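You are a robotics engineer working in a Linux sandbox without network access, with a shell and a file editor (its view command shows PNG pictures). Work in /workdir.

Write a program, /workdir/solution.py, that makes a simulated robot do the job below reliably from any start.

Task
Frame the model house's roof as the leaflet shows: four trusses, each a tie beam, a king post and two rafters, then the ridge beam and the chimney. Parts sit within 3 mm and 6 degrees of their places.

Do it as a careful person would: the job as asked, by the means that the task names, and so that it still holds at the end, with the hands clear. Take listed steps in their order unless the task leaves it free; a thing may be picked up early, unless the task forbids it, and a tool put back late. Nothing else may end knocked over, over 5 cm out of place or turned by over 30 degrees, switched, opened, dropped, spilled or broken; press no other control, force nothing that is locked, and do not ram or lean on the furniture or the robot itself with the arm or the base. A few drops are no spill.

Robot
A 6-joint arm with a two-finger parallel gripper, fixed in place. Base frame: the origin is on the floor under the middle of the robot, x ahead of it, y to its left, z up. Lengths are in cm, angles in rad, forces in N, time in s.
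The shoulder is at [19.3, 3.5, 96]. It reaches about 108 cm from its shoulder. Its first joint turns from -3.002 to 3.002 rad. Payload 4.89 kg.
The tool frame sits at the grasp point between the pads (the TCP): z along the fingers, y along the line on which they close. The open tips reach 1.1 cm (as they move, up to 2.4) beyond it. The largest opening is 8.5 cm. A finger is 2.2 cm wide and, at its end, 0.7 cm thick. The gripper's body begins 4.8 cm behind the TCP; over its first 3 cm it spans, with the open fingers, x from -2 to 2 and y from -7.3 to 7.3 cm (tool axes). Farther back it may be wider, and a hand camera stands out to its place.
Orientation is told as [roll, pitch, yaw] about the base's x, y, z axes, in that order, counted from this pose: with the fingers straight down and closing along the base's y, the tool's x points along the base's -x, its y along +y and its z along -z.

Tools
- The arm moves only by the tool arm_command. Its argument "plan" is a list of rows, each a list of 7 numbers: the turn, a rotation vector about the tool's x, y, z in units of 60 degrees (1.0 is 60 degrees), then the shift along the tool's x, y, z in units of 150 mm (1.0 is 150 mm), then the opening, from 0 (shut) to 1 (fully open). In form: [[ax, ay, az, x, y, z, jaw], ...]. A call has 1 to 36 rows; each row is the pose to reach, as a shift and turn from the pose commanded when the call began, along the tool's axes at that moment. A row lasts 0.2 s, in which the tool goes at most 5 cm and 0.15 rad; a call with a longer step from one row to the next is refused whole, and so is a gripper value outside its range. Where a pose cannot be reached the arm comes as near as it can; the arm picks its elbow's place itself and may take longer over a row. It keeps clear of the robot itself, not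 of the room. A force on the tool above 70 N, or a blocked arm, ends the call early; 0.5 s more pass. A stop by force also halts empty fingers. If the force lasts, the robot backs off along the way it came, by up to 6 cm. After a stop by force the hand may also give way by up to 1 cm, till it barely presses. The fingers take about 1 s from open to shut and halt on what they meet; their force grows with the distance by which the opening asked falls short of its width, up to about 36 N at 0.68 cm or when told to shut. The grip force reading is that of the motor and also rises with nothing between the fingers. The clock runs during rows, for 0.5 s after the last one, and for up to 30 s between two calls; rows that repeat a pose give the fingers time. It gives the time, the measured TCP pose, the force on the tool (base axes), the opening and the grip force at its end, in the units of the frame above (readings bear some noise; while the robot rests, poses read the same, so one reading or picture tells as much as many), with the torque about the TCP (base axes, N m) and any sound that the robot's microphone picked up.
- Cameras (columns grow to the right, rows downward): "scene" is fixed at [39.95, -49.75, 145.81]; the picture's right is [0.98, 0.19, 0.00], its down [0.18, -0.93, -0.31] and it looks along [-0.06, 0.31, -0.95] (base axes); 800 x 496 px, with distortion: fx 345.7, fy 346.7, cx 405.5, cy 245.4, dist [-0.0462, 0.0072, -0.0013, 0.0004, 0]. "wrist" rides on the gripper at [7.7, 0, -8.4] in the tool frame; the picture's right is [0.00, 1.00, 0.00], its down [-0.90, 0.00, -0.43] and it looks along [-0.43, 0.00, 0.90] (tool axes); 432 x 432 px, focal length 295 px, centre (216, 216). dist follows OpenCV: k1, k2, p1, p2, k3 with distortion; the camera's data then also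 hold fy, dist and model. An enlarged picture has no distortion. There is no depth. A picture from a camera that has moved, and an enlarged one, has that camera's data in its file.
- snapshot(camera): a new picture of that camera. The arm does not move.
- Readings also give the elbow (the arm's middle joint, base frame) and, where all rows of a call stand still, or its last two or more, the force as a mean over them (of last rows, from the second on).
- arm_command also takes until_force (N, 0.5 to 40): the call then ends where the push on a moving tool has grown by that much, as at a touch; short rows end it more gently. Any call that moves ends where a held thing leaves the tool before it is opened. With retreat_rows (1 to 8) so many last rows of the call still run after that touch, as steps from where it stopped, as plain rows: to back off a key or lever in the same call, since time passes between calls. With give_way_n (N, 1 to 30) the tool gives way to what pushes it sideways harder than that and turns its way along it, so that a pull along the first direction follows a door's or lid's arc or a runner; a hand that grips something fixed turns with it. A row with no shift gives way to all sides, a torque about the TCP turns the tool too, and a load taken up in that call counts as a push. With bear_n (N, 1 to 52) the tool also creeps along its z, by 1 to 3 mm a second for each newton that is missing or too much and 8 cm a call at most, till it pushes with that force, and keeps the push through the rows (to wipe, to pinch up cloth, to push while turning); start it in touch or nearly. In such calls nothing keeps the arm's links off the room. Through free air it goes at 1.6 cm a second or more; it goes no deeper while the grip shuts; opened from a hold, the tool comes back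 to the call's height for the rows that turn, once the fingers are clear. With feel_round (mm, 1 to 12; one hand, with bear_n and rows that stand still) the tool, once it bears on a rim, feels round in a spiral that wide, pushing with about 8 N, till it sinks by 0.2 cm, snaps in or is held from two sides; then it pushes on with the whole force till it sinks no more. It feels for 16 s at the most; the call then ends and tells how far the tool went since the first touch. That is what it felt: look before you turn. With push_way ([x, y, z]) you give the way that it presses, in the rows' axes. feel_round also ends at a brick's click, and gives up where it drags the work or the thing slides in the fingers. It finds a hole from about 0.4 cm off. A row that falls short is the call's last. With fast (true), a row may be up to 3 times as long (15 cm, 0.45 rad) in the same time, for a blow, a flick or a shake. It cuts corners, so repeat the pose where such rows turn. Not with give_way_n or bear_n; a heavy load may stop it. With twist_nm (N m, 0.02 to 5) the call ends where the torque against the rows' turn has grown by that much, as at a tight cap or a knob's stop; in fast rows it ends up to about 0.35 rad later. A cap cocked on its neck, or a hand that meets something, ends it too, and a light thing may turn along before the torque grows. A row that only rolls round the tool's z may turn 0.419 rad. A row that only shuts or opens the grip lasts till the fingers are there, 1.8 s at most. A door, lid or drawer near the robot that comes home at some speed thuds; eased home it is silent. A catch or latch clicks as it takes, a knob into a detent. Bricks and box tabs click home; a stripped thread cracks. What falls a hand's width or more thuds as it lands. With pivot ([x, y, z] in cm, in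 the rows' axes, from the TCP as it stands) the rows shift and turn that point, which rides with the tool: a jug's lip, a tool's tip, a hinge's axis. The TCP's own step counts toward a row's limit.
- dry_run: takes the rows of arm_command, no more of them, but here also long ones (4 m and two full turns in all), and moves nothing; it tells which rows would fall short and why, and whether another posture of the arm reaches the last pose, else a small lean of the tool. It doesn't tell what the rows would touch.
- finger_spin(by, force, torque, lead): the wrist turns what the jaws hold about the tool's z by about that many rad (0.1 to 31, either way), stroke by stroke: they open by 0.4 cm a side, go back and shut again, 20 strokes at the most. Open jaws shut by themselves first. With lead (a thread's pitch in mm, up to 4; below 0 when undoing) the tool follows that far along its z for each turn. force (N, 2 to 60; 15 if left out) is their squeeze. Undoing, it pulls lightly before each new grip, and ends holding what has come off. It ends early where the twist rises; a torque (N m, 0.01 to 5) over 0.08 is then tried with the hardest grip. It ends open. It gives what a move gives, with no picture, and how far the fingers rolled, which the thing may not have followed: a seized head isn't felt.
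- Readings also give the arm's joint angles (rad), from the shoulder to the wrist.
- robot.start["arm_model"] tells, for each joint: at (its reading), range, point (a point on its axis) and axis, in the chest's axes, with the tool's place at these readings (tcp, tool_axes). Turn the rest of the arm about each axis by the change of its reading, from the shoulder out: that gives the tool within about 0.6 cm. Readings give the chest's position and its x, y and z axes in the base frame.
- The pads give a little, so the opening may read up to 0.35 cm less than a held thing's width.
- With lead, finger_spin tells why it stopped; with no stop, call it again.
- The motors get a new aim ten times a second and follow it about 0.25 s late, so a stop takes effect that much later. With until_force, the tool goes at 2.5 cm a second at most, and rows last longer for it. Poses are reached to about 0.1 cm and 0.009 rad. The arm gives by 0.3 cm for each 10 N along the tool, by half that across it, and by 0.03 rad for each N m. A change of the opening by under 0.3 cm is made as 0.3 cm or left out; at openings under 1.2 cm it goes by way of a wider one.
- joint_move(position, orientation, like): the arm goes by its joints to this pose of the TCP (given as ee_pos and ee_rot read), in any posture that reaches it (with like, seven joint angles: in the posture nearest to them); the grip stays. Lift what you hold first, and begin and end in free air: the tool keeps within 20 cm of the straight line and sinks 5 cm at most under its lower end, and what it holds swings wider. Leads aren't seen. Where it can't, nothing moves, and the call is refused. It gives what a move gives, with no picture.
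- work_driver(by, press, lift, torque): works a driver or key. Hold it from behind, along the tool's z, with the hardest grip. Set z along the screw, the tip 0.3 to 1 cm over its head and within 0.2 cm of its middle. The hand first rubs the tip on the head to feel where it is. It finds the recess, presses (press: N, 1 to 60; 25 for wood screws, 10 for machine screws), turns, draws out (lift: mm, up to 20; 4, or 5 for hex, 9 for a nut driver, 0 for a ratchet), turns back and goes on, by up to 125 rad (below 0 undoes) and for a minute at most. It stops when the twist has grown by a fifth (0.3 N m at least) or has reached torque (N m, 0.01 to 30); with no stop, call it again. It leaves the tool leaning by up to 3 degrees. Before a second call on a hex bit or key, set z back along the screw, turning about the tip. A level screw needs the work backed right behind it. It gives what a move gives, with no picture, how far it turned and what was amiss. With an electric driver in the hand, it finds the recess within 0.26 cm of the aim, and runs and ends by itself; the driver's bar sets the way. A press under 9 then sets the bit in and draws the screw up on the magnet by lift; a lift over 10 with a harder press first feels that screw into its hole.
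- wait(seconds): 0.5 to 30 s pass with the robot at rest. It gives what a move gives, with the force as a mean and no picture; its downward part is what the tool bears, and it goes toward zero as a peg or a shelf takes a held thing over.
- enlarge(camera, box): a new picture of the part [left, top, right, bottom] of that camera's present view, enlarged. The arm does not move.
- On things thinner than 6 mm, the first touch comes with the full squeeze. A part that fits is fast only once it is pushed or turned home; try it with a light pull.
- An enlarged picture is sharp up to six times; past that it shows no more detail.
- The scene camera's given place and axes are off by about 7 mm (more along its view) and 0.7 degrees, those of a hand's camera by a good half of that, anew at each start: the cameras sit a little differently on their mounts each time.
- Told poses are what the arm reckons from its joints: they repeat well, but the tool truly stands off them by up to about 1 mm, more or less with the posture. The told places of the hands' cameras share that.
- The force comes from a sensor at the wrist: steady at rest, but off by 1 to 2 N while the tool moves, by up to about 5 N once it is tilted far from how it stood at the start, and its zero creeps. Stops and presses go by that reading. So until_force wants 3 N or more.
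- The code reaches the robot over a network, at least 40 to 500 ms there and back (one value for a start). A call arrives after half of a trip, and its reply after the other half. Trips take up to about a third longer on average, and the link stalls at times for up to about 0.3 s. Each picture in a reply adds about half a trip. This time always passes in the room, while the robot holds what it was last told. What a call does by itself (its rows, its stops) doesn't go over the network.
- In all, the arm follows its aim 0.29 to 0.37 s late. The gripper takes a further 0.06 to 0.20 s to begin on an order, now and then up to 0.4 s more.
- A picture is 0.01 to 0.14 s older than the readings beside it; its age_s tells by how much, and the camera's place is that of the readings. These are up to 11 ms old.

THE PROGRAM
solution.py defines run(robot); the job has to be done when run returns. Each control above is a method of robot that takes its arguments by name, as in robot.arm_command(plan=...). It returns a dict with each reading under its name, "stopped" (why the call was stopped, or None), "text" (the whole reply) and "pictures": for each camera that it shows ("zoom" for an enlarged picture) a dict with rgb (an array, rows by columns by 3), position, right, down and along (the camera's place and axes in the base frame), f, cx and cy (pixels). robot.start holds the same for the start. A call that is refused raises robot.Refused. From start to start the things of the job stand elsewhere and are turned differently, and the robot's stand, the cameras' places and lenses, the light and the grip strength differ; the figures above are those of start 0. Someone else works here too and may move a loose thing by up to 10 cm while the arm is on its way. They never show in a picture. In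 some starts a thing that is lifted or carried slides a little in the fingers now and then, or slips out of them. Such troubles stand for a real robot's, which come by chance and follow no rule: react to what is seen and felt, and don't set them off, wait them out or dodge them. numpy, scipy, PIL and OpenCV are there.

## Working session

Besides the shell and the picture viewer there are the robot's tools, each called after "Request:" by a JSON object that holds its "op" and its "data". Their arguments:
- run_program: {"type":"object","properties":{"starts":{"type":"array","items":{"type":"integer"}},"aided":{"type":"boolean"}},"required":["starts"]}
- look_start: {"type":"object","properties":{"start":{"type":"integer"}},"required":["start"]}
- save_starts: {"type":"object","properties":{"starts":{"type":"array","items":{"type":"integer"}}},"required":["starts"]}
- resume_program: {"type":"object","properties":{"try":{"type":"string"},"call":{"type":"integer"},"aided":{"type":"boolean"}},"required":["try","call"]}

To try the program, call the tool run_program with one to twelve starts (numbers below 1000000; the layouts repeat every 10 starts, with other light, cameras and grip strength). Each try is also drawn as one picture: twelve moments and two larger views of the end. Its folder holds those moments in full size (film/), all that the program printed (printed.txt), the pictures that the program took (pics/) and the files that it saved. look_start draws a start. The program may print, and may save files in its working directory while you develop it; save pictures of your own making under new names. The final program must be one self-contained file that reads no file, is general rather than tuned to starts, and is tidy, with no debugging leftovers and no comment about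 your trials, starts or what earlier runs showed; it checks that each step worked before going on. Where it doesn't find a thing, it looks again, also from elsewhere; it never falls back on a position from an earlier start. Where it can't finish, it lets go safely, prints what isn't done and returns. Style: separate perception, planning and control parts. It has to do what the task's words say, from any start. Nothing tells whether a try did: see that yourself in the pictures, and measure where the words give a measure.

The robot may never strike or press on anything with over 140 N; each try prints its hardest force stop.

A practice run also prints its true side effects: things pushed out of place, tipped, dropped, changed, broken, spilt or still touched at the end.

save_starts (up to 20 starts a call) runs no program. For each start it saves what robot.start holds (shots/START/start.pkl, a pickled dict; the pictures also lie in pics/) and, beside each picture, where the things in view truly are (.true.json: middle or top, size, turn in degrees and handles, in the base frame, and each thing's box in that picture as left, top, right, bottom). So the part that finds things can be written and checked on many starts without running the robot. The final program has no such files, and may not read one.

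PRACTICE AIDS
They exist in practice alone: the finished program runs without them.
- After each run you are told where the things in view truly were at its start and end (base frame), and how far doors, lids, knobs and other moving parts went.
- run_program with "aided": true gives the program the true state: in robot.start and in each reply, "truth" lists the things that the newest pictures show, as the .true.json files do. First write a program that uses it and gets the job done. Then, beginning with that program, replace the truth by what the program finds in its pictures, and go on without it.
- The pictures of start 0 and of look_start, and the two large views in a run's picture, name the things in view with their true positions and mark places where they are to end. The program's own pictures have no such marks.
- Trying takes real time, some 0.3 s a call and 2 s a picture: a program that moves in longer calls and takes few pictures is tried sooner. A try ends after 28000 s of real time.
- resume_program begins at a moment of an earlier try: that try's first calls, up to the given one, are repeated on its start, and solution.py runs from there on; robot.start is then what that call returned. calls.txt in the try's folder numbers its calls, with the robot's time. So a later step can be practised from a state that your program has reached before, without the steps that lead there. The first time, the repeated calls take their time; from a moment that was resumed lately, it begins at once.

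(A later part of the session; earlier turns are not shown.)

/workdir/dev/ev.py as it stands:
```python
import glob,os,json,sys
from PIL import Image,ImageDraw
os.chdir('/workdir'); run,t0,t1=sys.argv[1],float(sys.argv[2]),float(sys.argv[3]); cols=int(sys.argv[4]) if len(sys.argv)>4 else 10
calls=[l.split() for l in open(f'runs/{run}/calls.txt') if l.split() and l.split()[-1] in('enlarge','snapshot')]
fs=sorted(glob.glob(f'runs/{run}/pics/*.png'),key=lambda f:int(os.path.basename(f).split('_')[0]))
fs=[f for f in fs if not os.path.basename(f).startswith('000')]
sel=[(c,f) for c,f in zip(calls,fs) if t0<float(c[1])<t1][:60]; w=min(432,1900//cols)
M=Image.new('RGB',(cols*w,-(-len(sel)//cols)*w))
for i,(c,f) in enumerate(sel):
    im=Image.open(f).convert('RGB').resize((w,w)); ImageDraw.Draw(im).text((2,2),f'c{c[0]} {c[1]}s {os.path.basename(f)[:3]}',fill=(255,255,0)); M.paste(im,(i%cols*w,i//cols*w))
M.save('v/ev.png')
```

View /workdir/v/ev104.png

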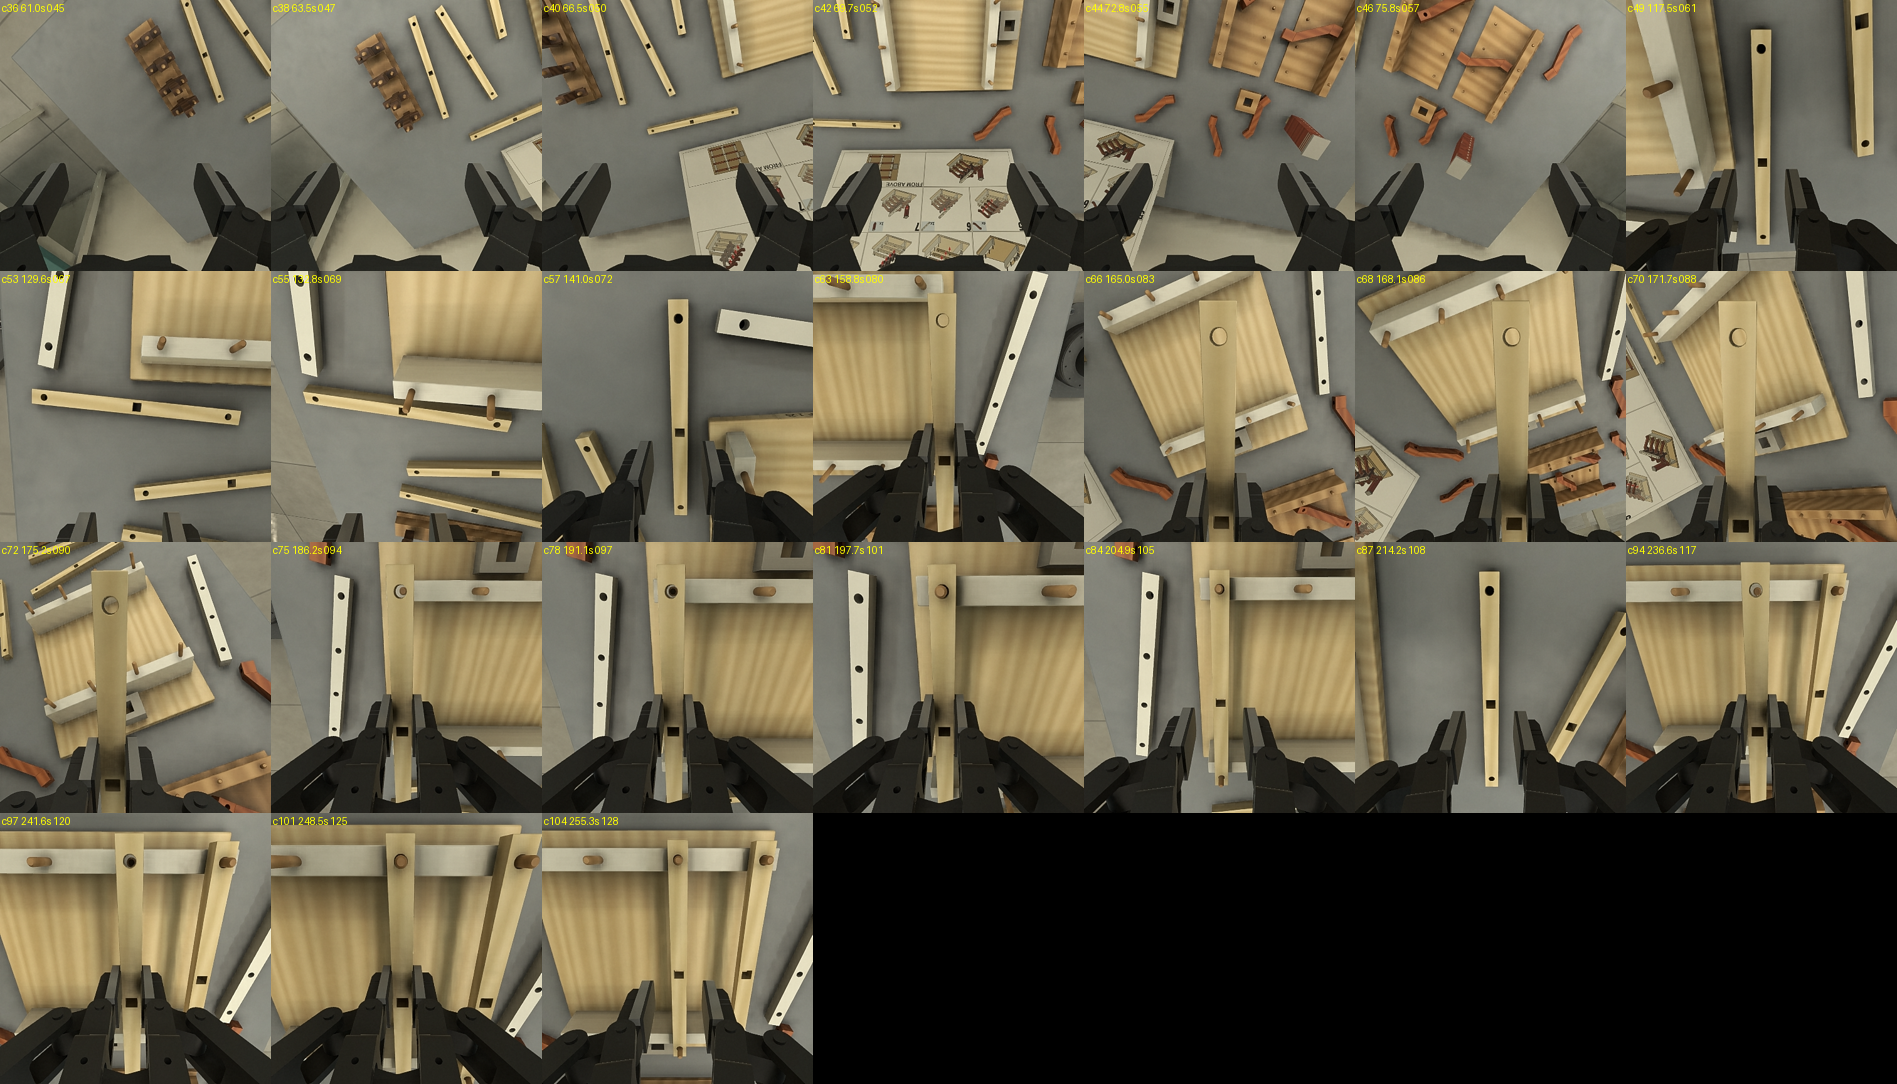

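```bash
cd /workdir && python3 dev/ev.py 042_start109 500 1100 10 && cp v/ev.png v/ev109a.png; python3 dev/ev.py 042_start109 1050 1600 10 && cp v/ev.png v/ev109b.png; python3 dev/ev.py 042_start109 1550 2150 10 && cp v/ev.png v/ev109c.png
```

```text
(no output)
```

View /workdir/v/ev109a.png

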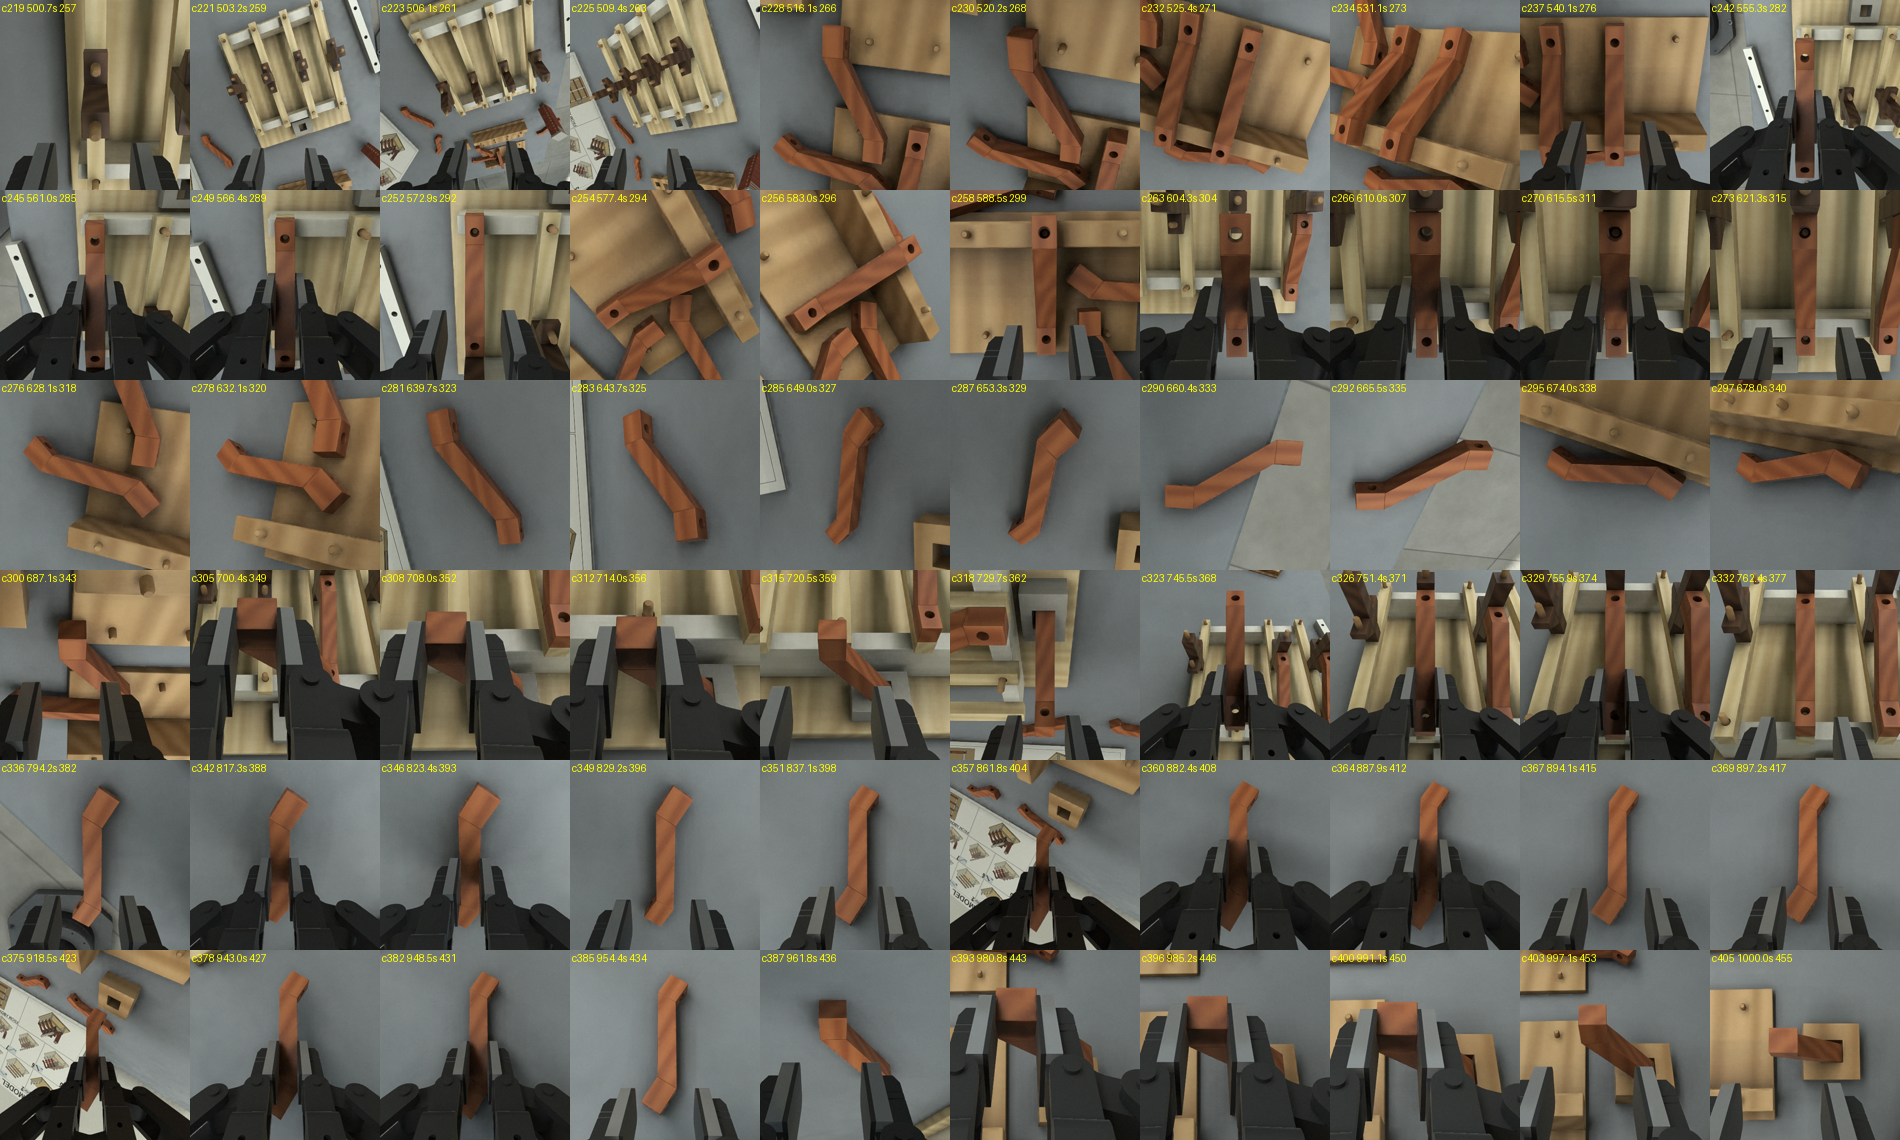

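View /workdir/v/ev109b.png

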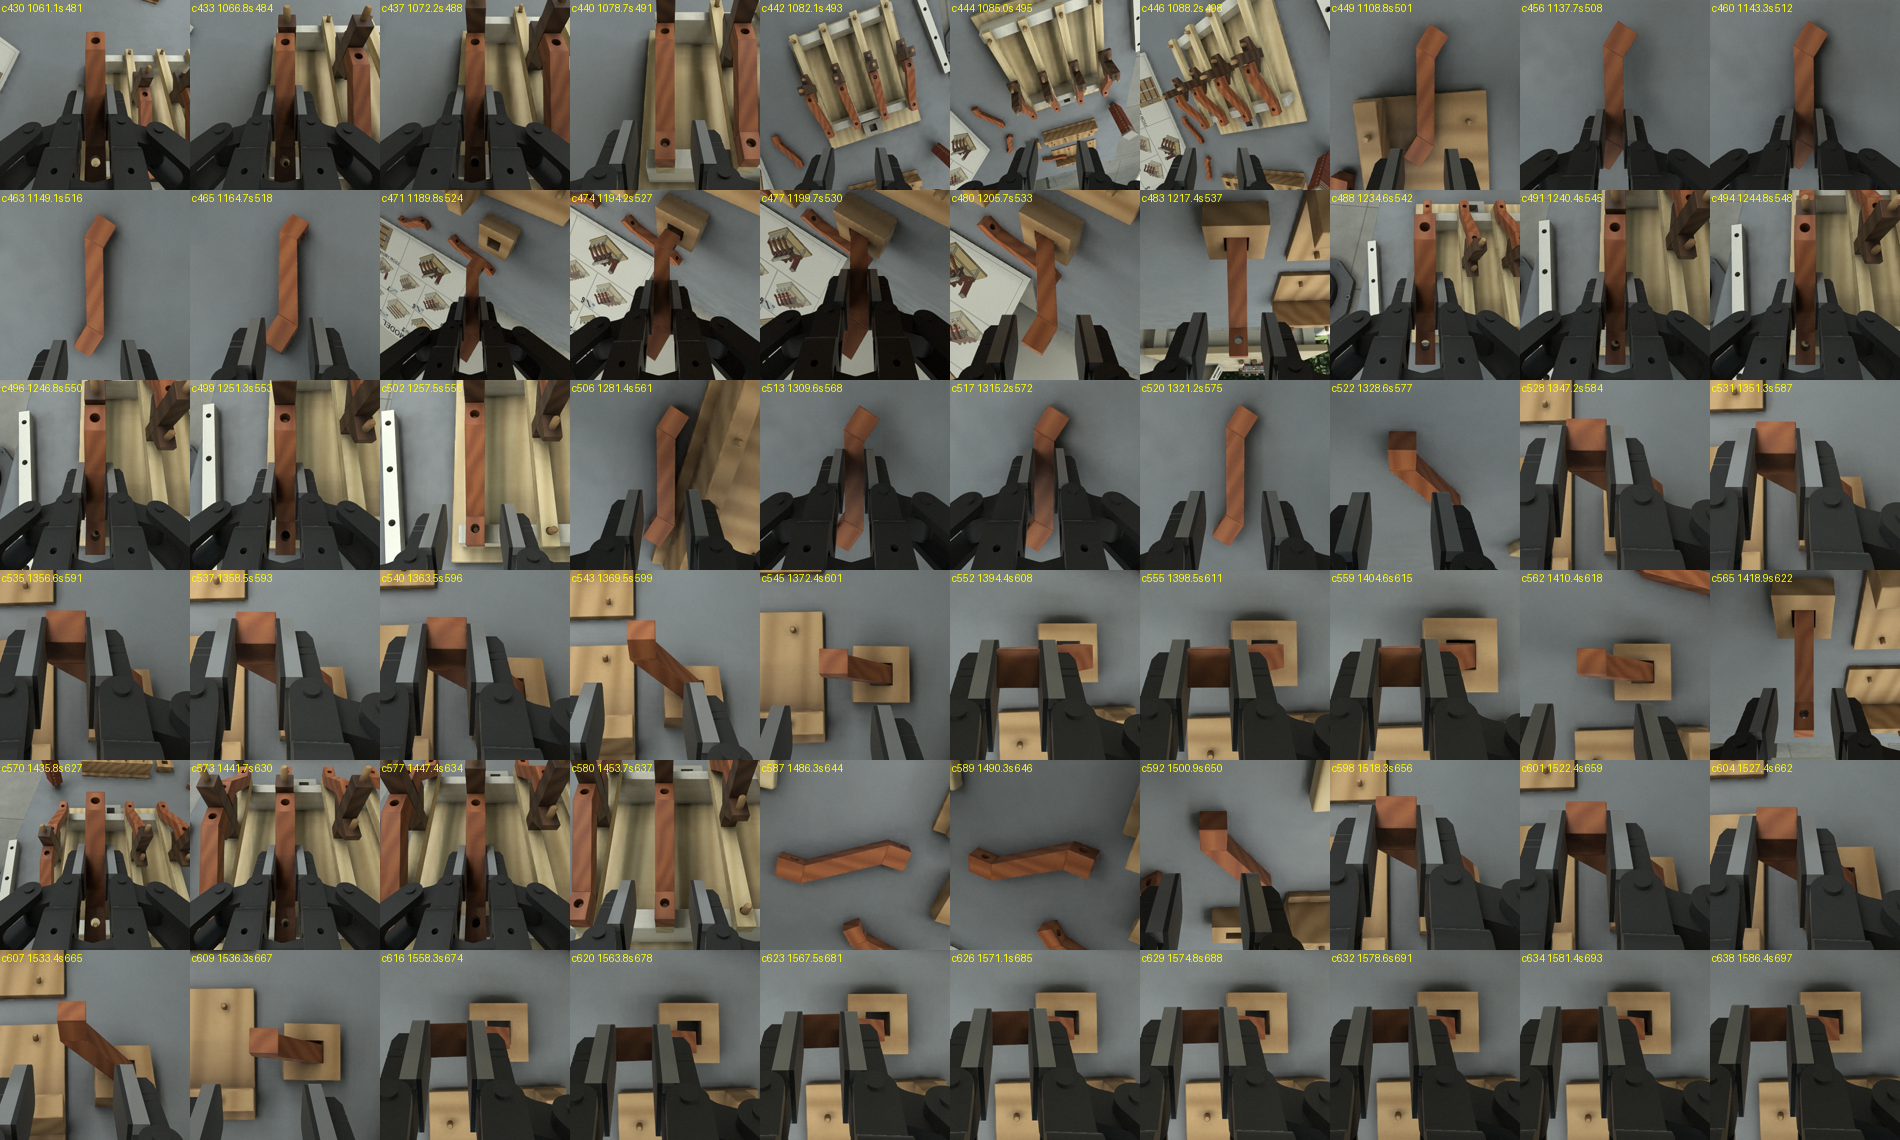

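View /workdir/v/ev109c.png

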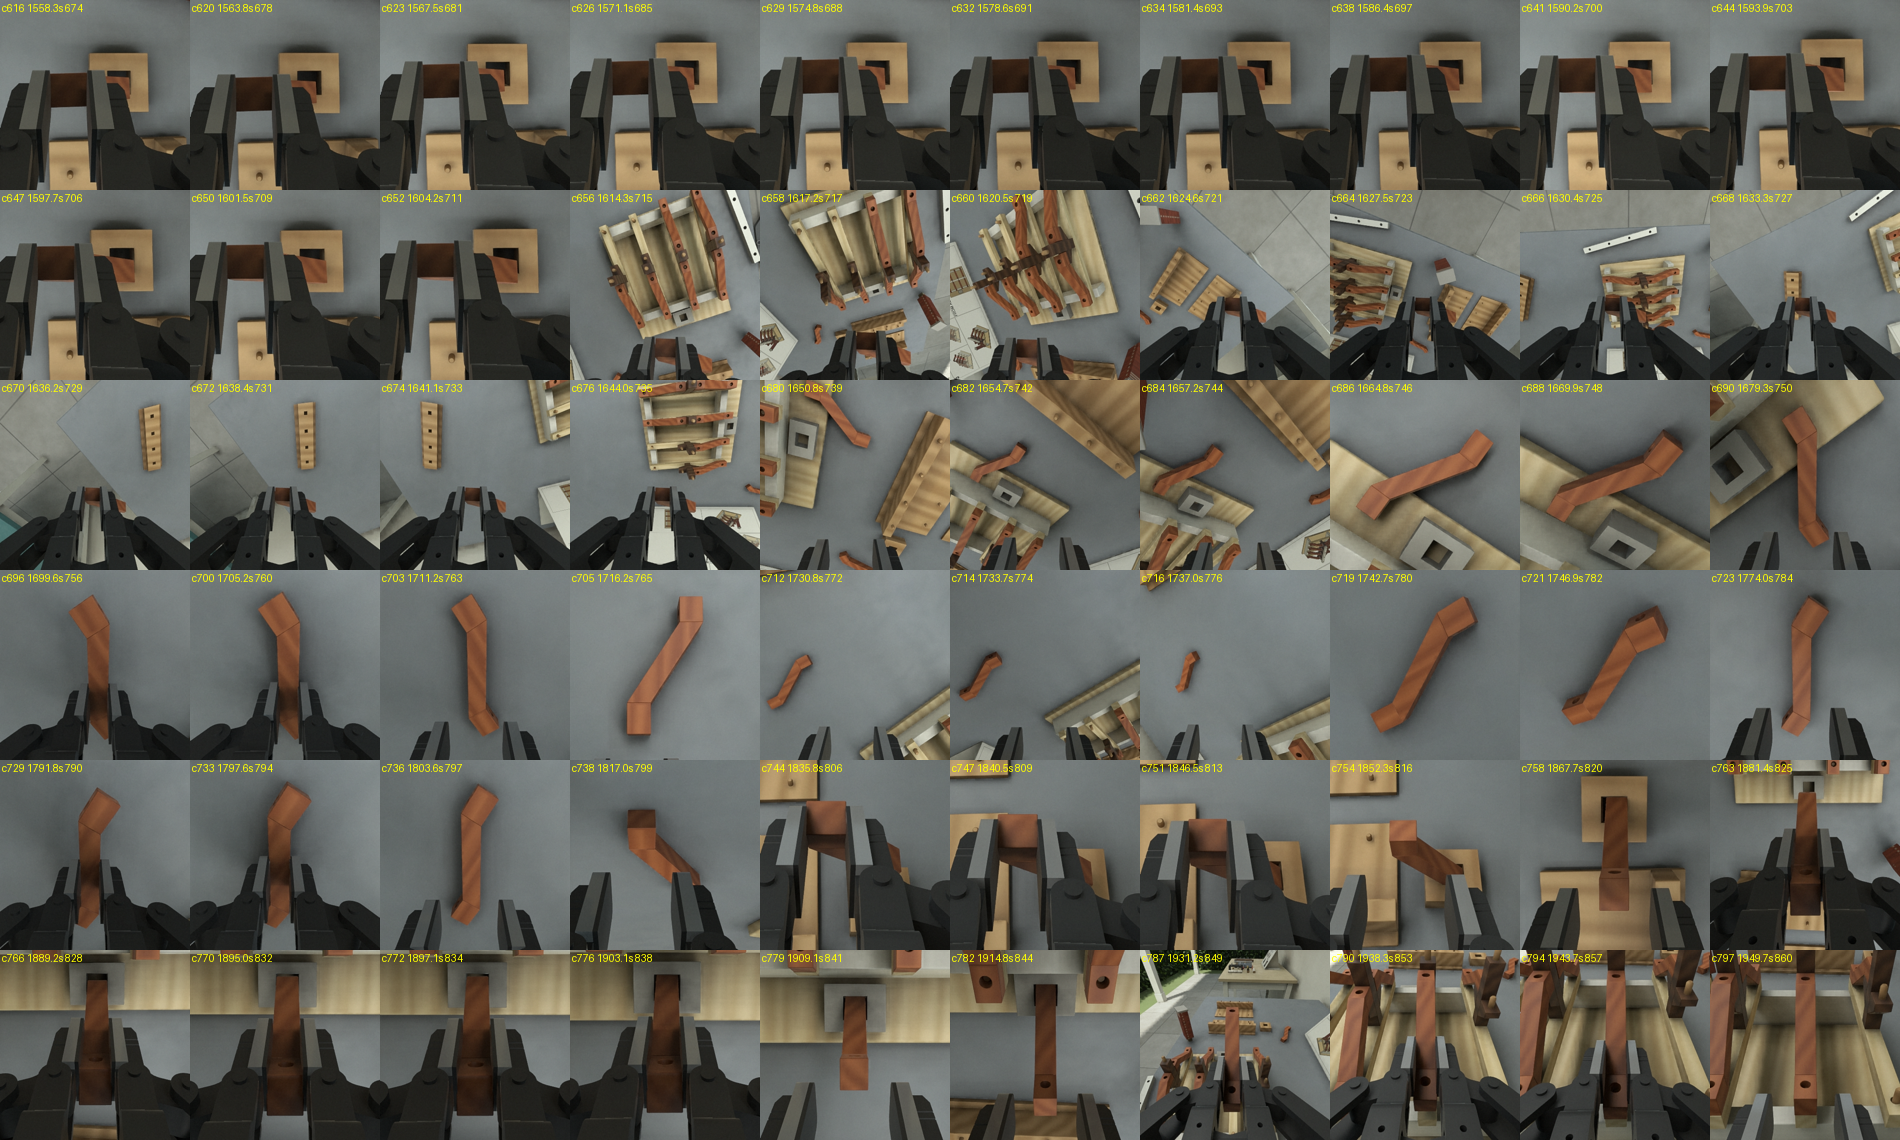

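```bash
cd /workdir && cat src/34_scene.py
```

```text
# ======================================================================================================
# Perception: keeping track of the table
# ======================================================================================================

FROM_AFAR, FROM_NEAR = (1.4, 1.0, 0.6), (0.35, 0.25, 0.15, 0.1)
FROM_MIDWAY = (0.45, 0.45) + FROM_NEAR
BORNE_OUT, CERTAIN, BEYOND_DOUBT = 0.52, 0.7, 0.88
LEAST_CONVICTION, FAIR_CONVICTION, MOST_CONVICTION = 5.0, 10.0, 15.0
TRACKED = {"house": 0.5, "holder": 0.7}
UPRIGHT = np.array([1.0, 1.0, 1.0, 0.001, 0.001, 0.1])
NUDGED = np.array([0.15, 0.15, 0.15, 0.03, 0.03, 0.03])
SOCKETED = np.array([0.15, 0.15, 0.02, 0.03, 0.03, 0.03])
PLAY = np.array([0.05, 0.05, 0.03, 0.008, 0.008, 0.015])
DRAGGED = np.array([0.15, 0.15, 0.02, 0.0005, 0.0005, 0.01])
GRIPPED = np.array([0.1, 0.05, 0.06, 0.005, 0.012, 0.005])
SLID = np.array([1.0, 0.05, 0.6, 0.005, 0.25, 0.005])
# How a load may have slid between the pads, each with the reaches of the search for its edges.
SLIDES = [(np.eye(4), FROM_NEAR),
          *((turn(Y, angle), (0.25, 0.25, 0.15, 0.1)) for angle in np.linspace(-0.3, 0.3, 16)),
          *((shift(x, 0, z) @ turn(Y, angle), FROM_MIDWAY) for angle in (0, -0.15, 0.15, -0.3, 0.3, -0.5, 0.5)
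            for x, z in ((0, 0), (-0.6, 0), (0.6, 0), (0, 0.6)))]
SPOT = Shape([box(-1, 1, -1, 1, 0, 1)])
LAYOUT_ORDER = ("leaflet", "chimney", "rack", "post", "stand", "holder", "tie", "ridge", "rafter")


def leeway(body):
    """How far a body that has not been disturbed may be from where it is thought to be."""
    return FLAT if body.flat else SOCKETED if body.sunk else NUDGED


def paint_agreement(body, views, others):
    """The share of a body's visible probes that show its paint, and how many views' worth of them are visible."""
    probes = apply(body.T, probes_of(body.kind)[0] + body.shape.centre)
    paint, in_front, _ = LOOKS[body.kind]
    good = total = 0.0
    for view in views:
        shown = view.shows(probes, [b for b in (*view.riders, *others) if b is not body])
        u, v = np.round(view.project(probes[shown])[0] / 2).astype(int).T
        shares = view.paints
        good += shares[paint][v, u].sum()
        total += shown.sum() - 0.8 * sum(shares[other][v, u].sum() for other in in_front)
    return good / max(total, 1e-9), total / len(probes)


def clearance(body, others):
    """How far a body is from the nearest of the others; below zero where it reaches into one."""
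    near = [b for b in others
            if b is not body and np.linalg.norm(b.middle - body.middle) < b.shape.radius + body.shape.radius]
    points = apply(body.T, body.shape.surface[::3])
    gaps = [(b.shape.depth(apply(inv(b.T), points)).min(), b.kind in ("stand", "holder", "house")) for b in near]
    return min([9.0] + [max(gap, -0.3) if has_sockets else gap for gap, has_sockets in gaps])


def find_ends(beam, line, views, others, spread, axes=np.eye(3)):
    """Draws a beam along a line, on which it looks much alike, if its ends and holes then fit the views better.

    A beam that is only seen end on is left as it is.
    """
    def weigh(T, reaches=()):
        beam.T = T
        fit({beam: spread}, views, others, reaches, axes, drift=0)
        good, total = tally([beam], views, others).sum(1)
        return good - 0.35 * total, good > BORNE_OUT * total, beam.T

    x, y, z = apply(inv(line), [view.T[:3, 3] for view in views]).T
    if (np.hypot(y, z) < 0.3 * (np.abs(x) + beam.shape.radius)).all():
        return
    evidence, _, T = weigh(beam.T)
    likely = sorted((line @ shift(by * X) for by in np.arange(-12, 12.1, 0.4)), key=lambda rival: -weigh(rival)[0])
    rival_evidence, fits, rival = max((weigh(rival, FROM_NEAR) for rival in likely[:6]), key=lambda entry: entry[0])
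    beam.T = rival if fits and rival_evidence > evidence + 2 and apart(T, rival)[0] > 2 else T


@functools.lru_cache(None)
def resting_faces(kind, slope=0.0):
    """The planes on which a thing can lie still, even on such a slope."""
    shape = SHAPES[kind]
    weight, planes = shape.surface.mean(0), faces_of(shape.corners)[0]
    heights = -(planes[:, :3] @ weight + planes[:, 3])
    cosines = planes[:, :3] @ planes[:, :3].T
    steepest = cosines + slope * np.sqrt(np.maximum(1 - cosines ** 2, 0))
    return planes[(heights[:, None] * steepest <= heights + 1e-6).all(1)]


class Scene:
    """All that is known to stand on the table, and the load: a body whose pose is given in the tool frame."""

    def __init__(self):
        self.bodies, self.lost, self.built = [], [], {}
        self.house = self.table = self.bounds = self.ground = self.load = None

    def of_kind(self, kind):
        return [body for body in self.bodies if body.kind == kind]

    def loose_parts(self):
        return [body for body in self.bodies if body.kind in PARTS and not body.bearer]

    def strays(self):
        """The parts that have fallen onto the house or into it."""
        def on_house(part):
            shadow = apply(inv(self.house.T), np.vstack([part.corners, part.middle])) * (1, 1, 0) + BASE_TOP / 2 * Z
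            return self.house.shape.depth(shadow).min() < -0.4

        return [part for part in self.loose_parts() if not part.sunk and on_house(part)]

    def missing(self, kind):
        return COUNTS[kind] - len(self.of_kind(kind)) - (self.load is not None and self.load.kind == kind)

    def open_places(self):
        """What is left of the leaflet's first unfinished step."""
        return next(filter(None, ([place for place in step if place not in self.built] for step in STEPS)), [])

    def bears(self, place):
        return any(below is place for above in self.built for _, below in above.joints)

    def remove(self, body):
        self.bodies.remove(body)
        self.built = {place: part for place, part in self.built.items() if part is not body}

    def lose(self, body):
        """A thing is not where it was. Its old place stays barred till it is found."""
        self.remove(body)
        self.lost.append(body)

    def enter(self, part):
        """Counts a part as built in if it sits in an empty place; tells whether it does."""
        self.built = {place: body for place, body in self.built.items() if body is not part}
        part.bearer = None
        for place in itertools.chain(*STEPS):
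            for T in place.poses if place.kind == part.kind and place not in self.built else ():
                seated = Body(part.kind, self.house.T @ T)
                if np.linalg.norm(seated.middle - part.middle) < 0.3 and apart(seated.T, part.T)[1] < 5 * DEG:
                    part.T, part.bearer, self.built[place] = part.T @ inv(T) @ place.T, self.house, part
        return part.bearer is not None

    def play(self, place):
        """How far the parts that bear a place have it shifted and turned, in the house's frame."""
        if not place.joints:
            return np.eye(4)
        points = np.array([point for point, _ in place.joints])
        moved = np.array([apply(inv(self.house.T) @ self.built[below].T @ inv(below.T), point) if below else point
                          for point, below in place.joints]) - points
        middle, arms = points.mean(0), (points - points.mean(0)) * (1, 1, 0)
        yaw = np.cross(arms, moved)[:, 2].sum() / ((arms ** 2).sum() + 1e-9)
        return shift(middle + moved.mean(0) * (1, 1, 0)) @ turn(Z, yaw) @ shift(-middle)

    def merit(self, body, views, others):
        """How well the pictures, and the things around, bear a body out: 1 at best."""
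        edges, _ = agreement(body, views, others)
        paint, seen = paint_agreement(body, views, others)
        if body.kind in BEAMS:
            paint = np.clip(paint, min(1, 3 * (edges - 0.6)), 1.5 * edges)
        merit = (0.6 * edges + 0.4 * paint) * min(1, 0.5 + seen)
        if body.kind not in PARTS:
            return merit
        height, gap = body.corners[:, 2].min() - self.table, clearance(body, others)
        return merit - 0.5 * max(0, -min(height, gap + 0.1) - 0.3) - 0.15 * np.clip(min(height, gap) - 0.6, 0, 2)

    def settle(self, body, views):
        """Lays a part flat where it nearly is, unless the pictures tell otherwise."""
        planes = resting_faces(body.kind)
        plane = planes[(planes[:, :3] @ body.T[2, :3]).argmin()]
        axis, height = np.cross(body.T[:3, :3] @ plane[:3], -Z), -plane[:3] @ body.shape.centre - plane[3]
        floor = self.table + RACK_PLATE * (body.kind == "post" and plane[2] < -0.99)
        if np.linalg.norm(axis) < 7 * DEG and abs(body.middle[2] - height - floor) < 0.45:
            tilt = turn(unit(axis), np.arcsin(np.linalg.norm(axis)))
            flat = Body(body.kind, shift(*body.middle[:2], floor + height) @ tilt @ shift(-body.middle) @ body.T)
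            others = [b for b in self.bodies if b is not body]
            fit({flat: FLAT}, views, others, FROM_NEAR, drift=0)
            if agreement(flat, views, others)[0] > agreement(body, views, others)[0] - 0.06:
                body.T, body.flat = flat.T, True
                return
        body.flat = False

    def take_up(self, part, tool, grasp):
        """Makes a part the load. The pads have squared it up between them; along them it sits as it lay."""
        error, pad = inv(tool) @ part.T @ grasp.T, np.array([0, 0, 1.5])
        kept = shift(apply(error, pad) * (1, 0, 1)) @ turn(Y, rotation_vector(error)[1]) @ shift(-pad)
        self.remove(part)
        part.T, part.rides, part.bearer, part.examined, part.views = kept @ inv(grasp.T), True, None, False, []
        self.load = part

    def set_down(self, T, sunk):
        """The load stands at T, so deep in a socket or on pegs."""
        part, self.load = self.load, None
        part.T, part.rides, part.flat, part.sunk, part.examined = T, False, False, sunk, True
        part.stays.append(T)
        self.bodies.append(part)
        return part

    def drop(self, tool):
        """The load has left the fingers, and is to be looked for on the table below them."""
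        self.lost.append(Body(self.load.kind, shift(*apply(tool, self.load.middle)[:2], self.table), SPOT))
        self.load = None

    def tell_apart(self, body, views, spread, axes=np.eye(3)):
        """Turns a body the other way round, which looks much alike, if the views outweigh the earlier ones."""
        def weigh(T):
            body.T = T
            fit({body: spread}, views, self.bodies, (0.25, 0.15, 0.1), axes, drift=0)
            good, total = tally([body], views, self.bodies)
            weight = good[RIM] - 0.35 * total[RIM] - 0.65 * (total[CORNER] - good[CORNER])
            return weight, good.sum() > BORNE_OUT * total.sum(), body.T

        (evidence, _, T), (twin_evidence, twin_fits, twin) = (
            max((weigh(way @ shift(x, 0, 0)) for x in (0, -0.25, 0.25)), key=lambda entry: entry[0])
            for way in (body.T, body.T @ LOOKALIKES[body.kind]))
        lead = body.conviction + evidence - twin_evidence
        body.T = twin if lead < 0 and twin_fits else T
        body.conviction = np.clip(abs(lead) if twin_fits else lead, LEAST_CONVICTION, MOST_CONVICTION)

    def best_of(self, kind, poses, views, spread, others, reaches=()):
        """The body that the views bear out best, of those fitted from some poses; and its merit."""
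        rivals = [Body(kind, T) for T in poses]
        reaches = reaches or (2.5,) * (LOOKS[kind][2] >= 1) + FROM_AFAR + FROM_NEAR
        for body in rivals:
            if spread is FLAT:
                body.T[2, 3] += self.table + RACK_PLATE * (kind == "post") - body.corners[:, 2].min()
            fit({body: spread}, views, others, reaches, drift=0)
        merits = [self.merit(body, views, others) for body in rivals]
        return rivals[np.argmax(merits)], max(merits)

    def candidates(self, kind, views, low, high, any_way, others, count):
        """What may be an unknown thing of a kind between two corners of the table: (body, merit), the best first."""
        top = 20 if any_way or kind == "leaflet" else SHAPES[kind].corners[:, 2].max() + 1
        groups = guesses(views, kind, others or [self.house], (*low, self.table), (*high, self.table + top), any_way)
        found = [self.best_of(kind, poses, views, FREE if any_way else FLAT, others)
                 for _, poses in itertools.islice(groups, count)]
        if any_way and kind in BEAMS:
            found += [(body, self.merit(body, views, others))
                      for body in beams(views[:7], kind, others, (*low, self.table + 1), (*high, self.table + top))]
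        return sorted(found, key=lambda pair: -pair[1])

    def detect(self, kind, views, low, high, any_way):
        """Looks for the missing things of a kind between two corners of the table, and adds those that it finds."""
        added = []
        while self.missing(kind) > 0:
            found, fresh = self.candidates(kind, views, low, high, any_way, self.bodies, self.missing(kind) + 4), []
            for body, merit in found:
                likely = merit > max(BORNE_OUT, found[0][1] - 0.15)
                if likely and clearance(body, fresh) > 1.0 and self.missing(kind) > 0:
                    body.flat, body.merit, body.conviction = not any_way, merit, LEAST_CONVICTION * (not any_way)
                    if any_way:
                        self.settle(body, views)
                    self.bodies.append(body)
                    fresh.append(body)
            if not fresh:
                break
            added += fresh
        for body in added:
            same = [lost for lost in self.lost if lost.kind == kind]
            if same:
                self.lost.remove(min(same, key=lambda lost: np.linalg.norm(lost.middle - body.middle)))
        return added

    def move(self, body, T):
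        motion = T @ inv(body.T)
        for carried in [body] + [b for b in self.bodies if b.bearer is body]:
            carried.T = motion @ carried.T

    def confirm(self, body, views):
        """Refits a body to fresh views, from farther off if need be; tells whether they bear it out."""
        others, found = [b for b in self.bodies if b is not body], []
        for spread, reaches in ((leeway(body), FROM_NEAR), (FLAT if body.flat else FREE, FROM_AFAR + FROM_NEAR)):
            double = Body(body.kind, body.T)
            fit({double: spread}, views, others, reaches, drift=0)
            if body.kind in BEAMS:
                find_ends(double, double.T, views, others, spread)
            found.append((self.merit(double, views, others), double.T))
            if found[0][0] > CERTAIN:
                break
        body.merit, T = max(found, key=lambda pair: pair[0])
        if body.merit > BORNE_OUT:
            self.move(body, T)
        return body.merit > BORNE_OUT

    def relocate(self, body, views, radius):
        """Searches afresh around a body, and moves it to any pose that the views bear out better."""
        others, middle = [b for b in self.bodies if b is not body and b.bearer is not body], body.middle[:2]
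        rivals = self.candidates(body.kind, views, middle - radius, middle + radius, body.kind in PARTS, others, 3)
        for rival, merit in rivals:
            near = np.abs(rival.middle - body.middle).max() < radius - body.shape.radius / 2
            if near and merit > max(body.merit + 0.03, BORNE_OUT):
                self.move(body, rival.T)
                body.merit, body.conviction = merit, 0.0

    def second_guess(self, part, views):
        """Turns a part round and draws it along its length, if the views then bear it out better."""
        poses = [part.T @ way @ shift(along * LONG_AXIS[part.kind])
                 for way in (np.eye(4), *OTHER_WAYS.get(part.kind, ())) for along in np.arange(-2.1, 2.2, 0.6)]
        others = [b for b in self.bodies if b is not part]
        rival, merit = self.best_of(part.kind, poses, views, FREE, others, FROM_MIDWAY)
        if merit > part.merit + 0.02:
            part.T, part.merit = rival.T, merit

    def examine(self, body, views):
        """Refits a body to close views from several sides; tells whether they bear it out."""
        body.flat = body.kind not in PARTS
        self.confirm(body, views)
        if body.merit < CERTAIN:
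            self.relocate(body, views, body.shape.radius + (10 if body is self.house else 3))
        if body.kind in PARTS and not body.bearer and not body.sunk and 0.4 < body.merit < BEYOND_DOUBT:
            self.second_guess(body, views)
        if body.merit > BORNE_OUT - 0.1 * body.flat:
            fit({body: FLAT if body.flat else FREE}, views, self.bodies, FROM_NEAR)
            body.merit = self.merit(body, views, self.bodies)
        if body.merit < BORNE_OUT:
            return False
        if body.kind in PARTS:
            self.settle(body, views)
        if body.kind in LOOKALIKES and not body.bearer:
            self.tell_apart(body, views, FLAT if body.flat else FREE)
        body.examined, body.views = True, views
        self.enter(body)
        return True

    def follow(self, body, view):
        """Refits a body to one fresh view, and to the last ones too if it has not moved since."""
        before = body.T
        if not self.confirm(body, [view]):
            return False
        distance, angle = apart(before @ shift(body.shape.centre), body.T @ shift(body.shape.centre))
        if distance > 0.5 or angle > 0.1:
            body.views, body.examined = [], False
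        if body.kind in BEAMS and body.flat and not body.examined and body.merit > CERTAIN:
            self.tell_apart(body, [view], FLAT)
        if body.views and not body.flat:
            fit({body: leeway(body)}, body.views + [view], self.bodies, FROM_NEAR[1:])
        body.views = body.views[-2:] + [view]
        return True

    def review(self, views):
        """Follows up the loose things that fresh views do not show where they were."""
        for body in [b for b in self.bodies if not b.bearer and b is not self.house]:
            paint, seen = paint_agreement(body, views, self.bodies)
            if seen > 0.7 and paint < 0.4 and not self.confirm(body, views):
                self.lose(body)

    def take_stock(self, views):
        """Refits all loose things to views of the whole table, and looks for those that are missing."""
        for body in [b for b in self.bodies if not b.bearer and b is not self.house]:
            body.examined, body.views = False, []
            if not self.confirm(body, views) and paint_agreement(body, views, self.bodies)[1] > 0.7:
                self.lose(body)
        for kind in LAYOUT_ORDER:
            self.detect(kind, views, *self.bounds, kind in PARTS)

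    def track(self, support, views):
        """Refits a support, and each part built into it within its play.

        Tells the share of the outlines, or of the pegs and holes if that is less, that the views bear out.
        """
        parts = dict(self.built) if support is self.house else {}
        spreads, start, found = {support: DRAGGED, **{part: PLAY for part in parts.values()}}, support.T, []
        for aside in (np.zeros(3), *rings(0, 0, [(0.3, 0)], 4)):
            support.T = start @ shift(aside)
            for place, part in parts.items():
                part.T = support.T @ place.T
            for view in views:
                view.offset = np.zeros(3)
            fit(spreads, views, self.bodies, FROM_NEAR)
            good, total = tally(spreads, views, self.bodies)
            share = min((good.sum() + 10) / (total.sum() + 10), (good[1:].sum() + 5) / (total[1:].sum() + 5))
            found.append((share - 0.03 * aside.any(), [body.T for body in spreads], [view.offset for view in views]))
            if share > TRACKED[support.kind] + 0.15:
                break
        share, poses, offsets = max(found, key=lambda entry: entry[0])
        for body, T in zip(spreads, poses):
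            body.T = T
        for view, offset in zip(views, offsets):
            view.offset = offset
        return share

    def track_load(self, view):
        """Refits the load, which may have slid between the pads; tells whether the picture bears it out.

        Where little of the load shows, it is taken to sit as it did.
        """
        load, rider, axes, found = self.load, view.riders[-1], view.tool[:3, :3], []
        pad, size = shift(0, 0, 1.5), 0.25 * (load.shape.edge_kind != PEG).sum()
        for number, (slide, reaches) in enumerate(SLIDES):
            rider.T = view.tool @ pad @ slide @ inv(pad) @ load.T
            fit({rider: SLID if number else GRIPPED}, [view], self.bodies, reaches, axes)
            good, total = tally([rider], [view], self.bodies).sum(1) / size
            distance, angle = apart(view.tool @ pad, rider.T @ inv(load.T) @ pad)
            bonus = 0.06 * (number == 0)
            score = good - 0.6 * total + bonus / 2 - 0.1 * angle - 0.03 * distance
            found.append((score, (good + bonus) / (total + 0.06), rider.T))
            if number == 0 and found[0][1] > 0.9:
                break
        _, load.merit, rider.T = max(found, key=lambda entry: entry[0])
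        if rider.kind in BEAMS:
            find_ends(rider, view.tool @ load.T, [view], self.bodies, GRIPPED, axes)
        if rider.kind in LOOKALIKES and not load.examined:
            self.tell_apart(rider, [view], GRIPPED, axes)
        load.T, load.conviction, load.examined = inv(view.tool) @ rider.T, rider.conviction, True
        return load.merit > 0.4

    def find_house(self, views, height):
        """Looks for the house on a table that lies somewhere below the given height; tells whether it is there."""
        views[0].lens.table_colour = table_colour(views)
        ground = np.vstack([view.T[:3, 3] + ray * (height - 30 - view.T[2, 3]) / ray[2] for view in views
                            for ray in view.rays(view.size * np.array([(0, 0), (1, 0), (0, 0.7), (1, 0.7)]))])
        low, high = (*ground.min(0)[:2], height - 45), (*ground.max(0)[:2], height - 12)
        groups = guesses(views, "house", [], low, high, False)
        found = [self.best_of("house", poses, views, 2 * UPRIGHT, []) for _, poses in itertools.islice(groups, 5)]
        house, merit = max(found, key=lambda pair: pair[1], default=(None, 0))
        if merit > 0.6:
            self.house, self.bodies, self.table = house, [house], house.T[2, 3]
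        return merit > 0.6

    def calibrate(self, views):
        """Finds the camera's true seat from the fingertips, which ride with it, and from the house, which does not.

        Tells whether the views then agree on the house.
        """
        lens, house = views[0].lens, self.house
        wide = [view for view in views if view.f < 1.01 * lens.f]
        nearest = sorted(wide, key=lambda view: np.linalg.norm(view.T[:3, 3] - house.middle))[:6]
        lens.table_colour = table_colour(nearest)
        pads = {Body("pads", view.tool, pads_shape(view.gap), rides=True): np.zeros(6) for view in wide[1::3]}
        for body, view in zip(pads, wide[1::3]):
            view.riders.append(body)
        fit(pads, wide[1::3], [], (1.5, 1.2, 1.0, 0.6, 0.3, 0.2, 0.1, 0.1), lens_spread=np.repeat((0.6, 0.0), 3))
        house.T = self.best_of("house", [house.T, house.T @ shift(-1.75, 0, 0) @ turn(Z, np.pi) @ shift(1.75, 0, 0),
                                         house.T @ turn(Z, np.pi)], views, UPRIGHT, [])[0].T
        fit({house: UPRIGHT, **pads}, views, [], (0.45, 0.45, 0.35, 0.3, 0.2, 0.15, 0.1, 0.1, 0.1),
            lens_spread=np.repeat((0.3, 0.01), 3))
        self.table = house.T[2, 3]
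        eyes = np.array([view.T[:2, 3] for view in views] + [house.middle[:2]])
        self.bounds = (np.minimum(eyes.min(0) - 16, house.middle[:2] - 50),
                       np.maximum(eyes.max(0) + 16, house.middle[:2] + 50))
        return self.merit(house, views, []) > 0.6

    def detect_layout(self, views):
        """Finds what is missing of the things as they are laid out; the table is known to reach as far as they do."""
        for kind in LAYOUT_ORDER:
            for body in self.detect(kind, views, *self.bounds, kind == "rafter"):
                body.sunk = POST_TENON * (kind == "post")
        self.ground = ConvexHull(np.vstack([body.corners[:, :2] for body in self.bodies if body.kind != "leaflet"]))
```

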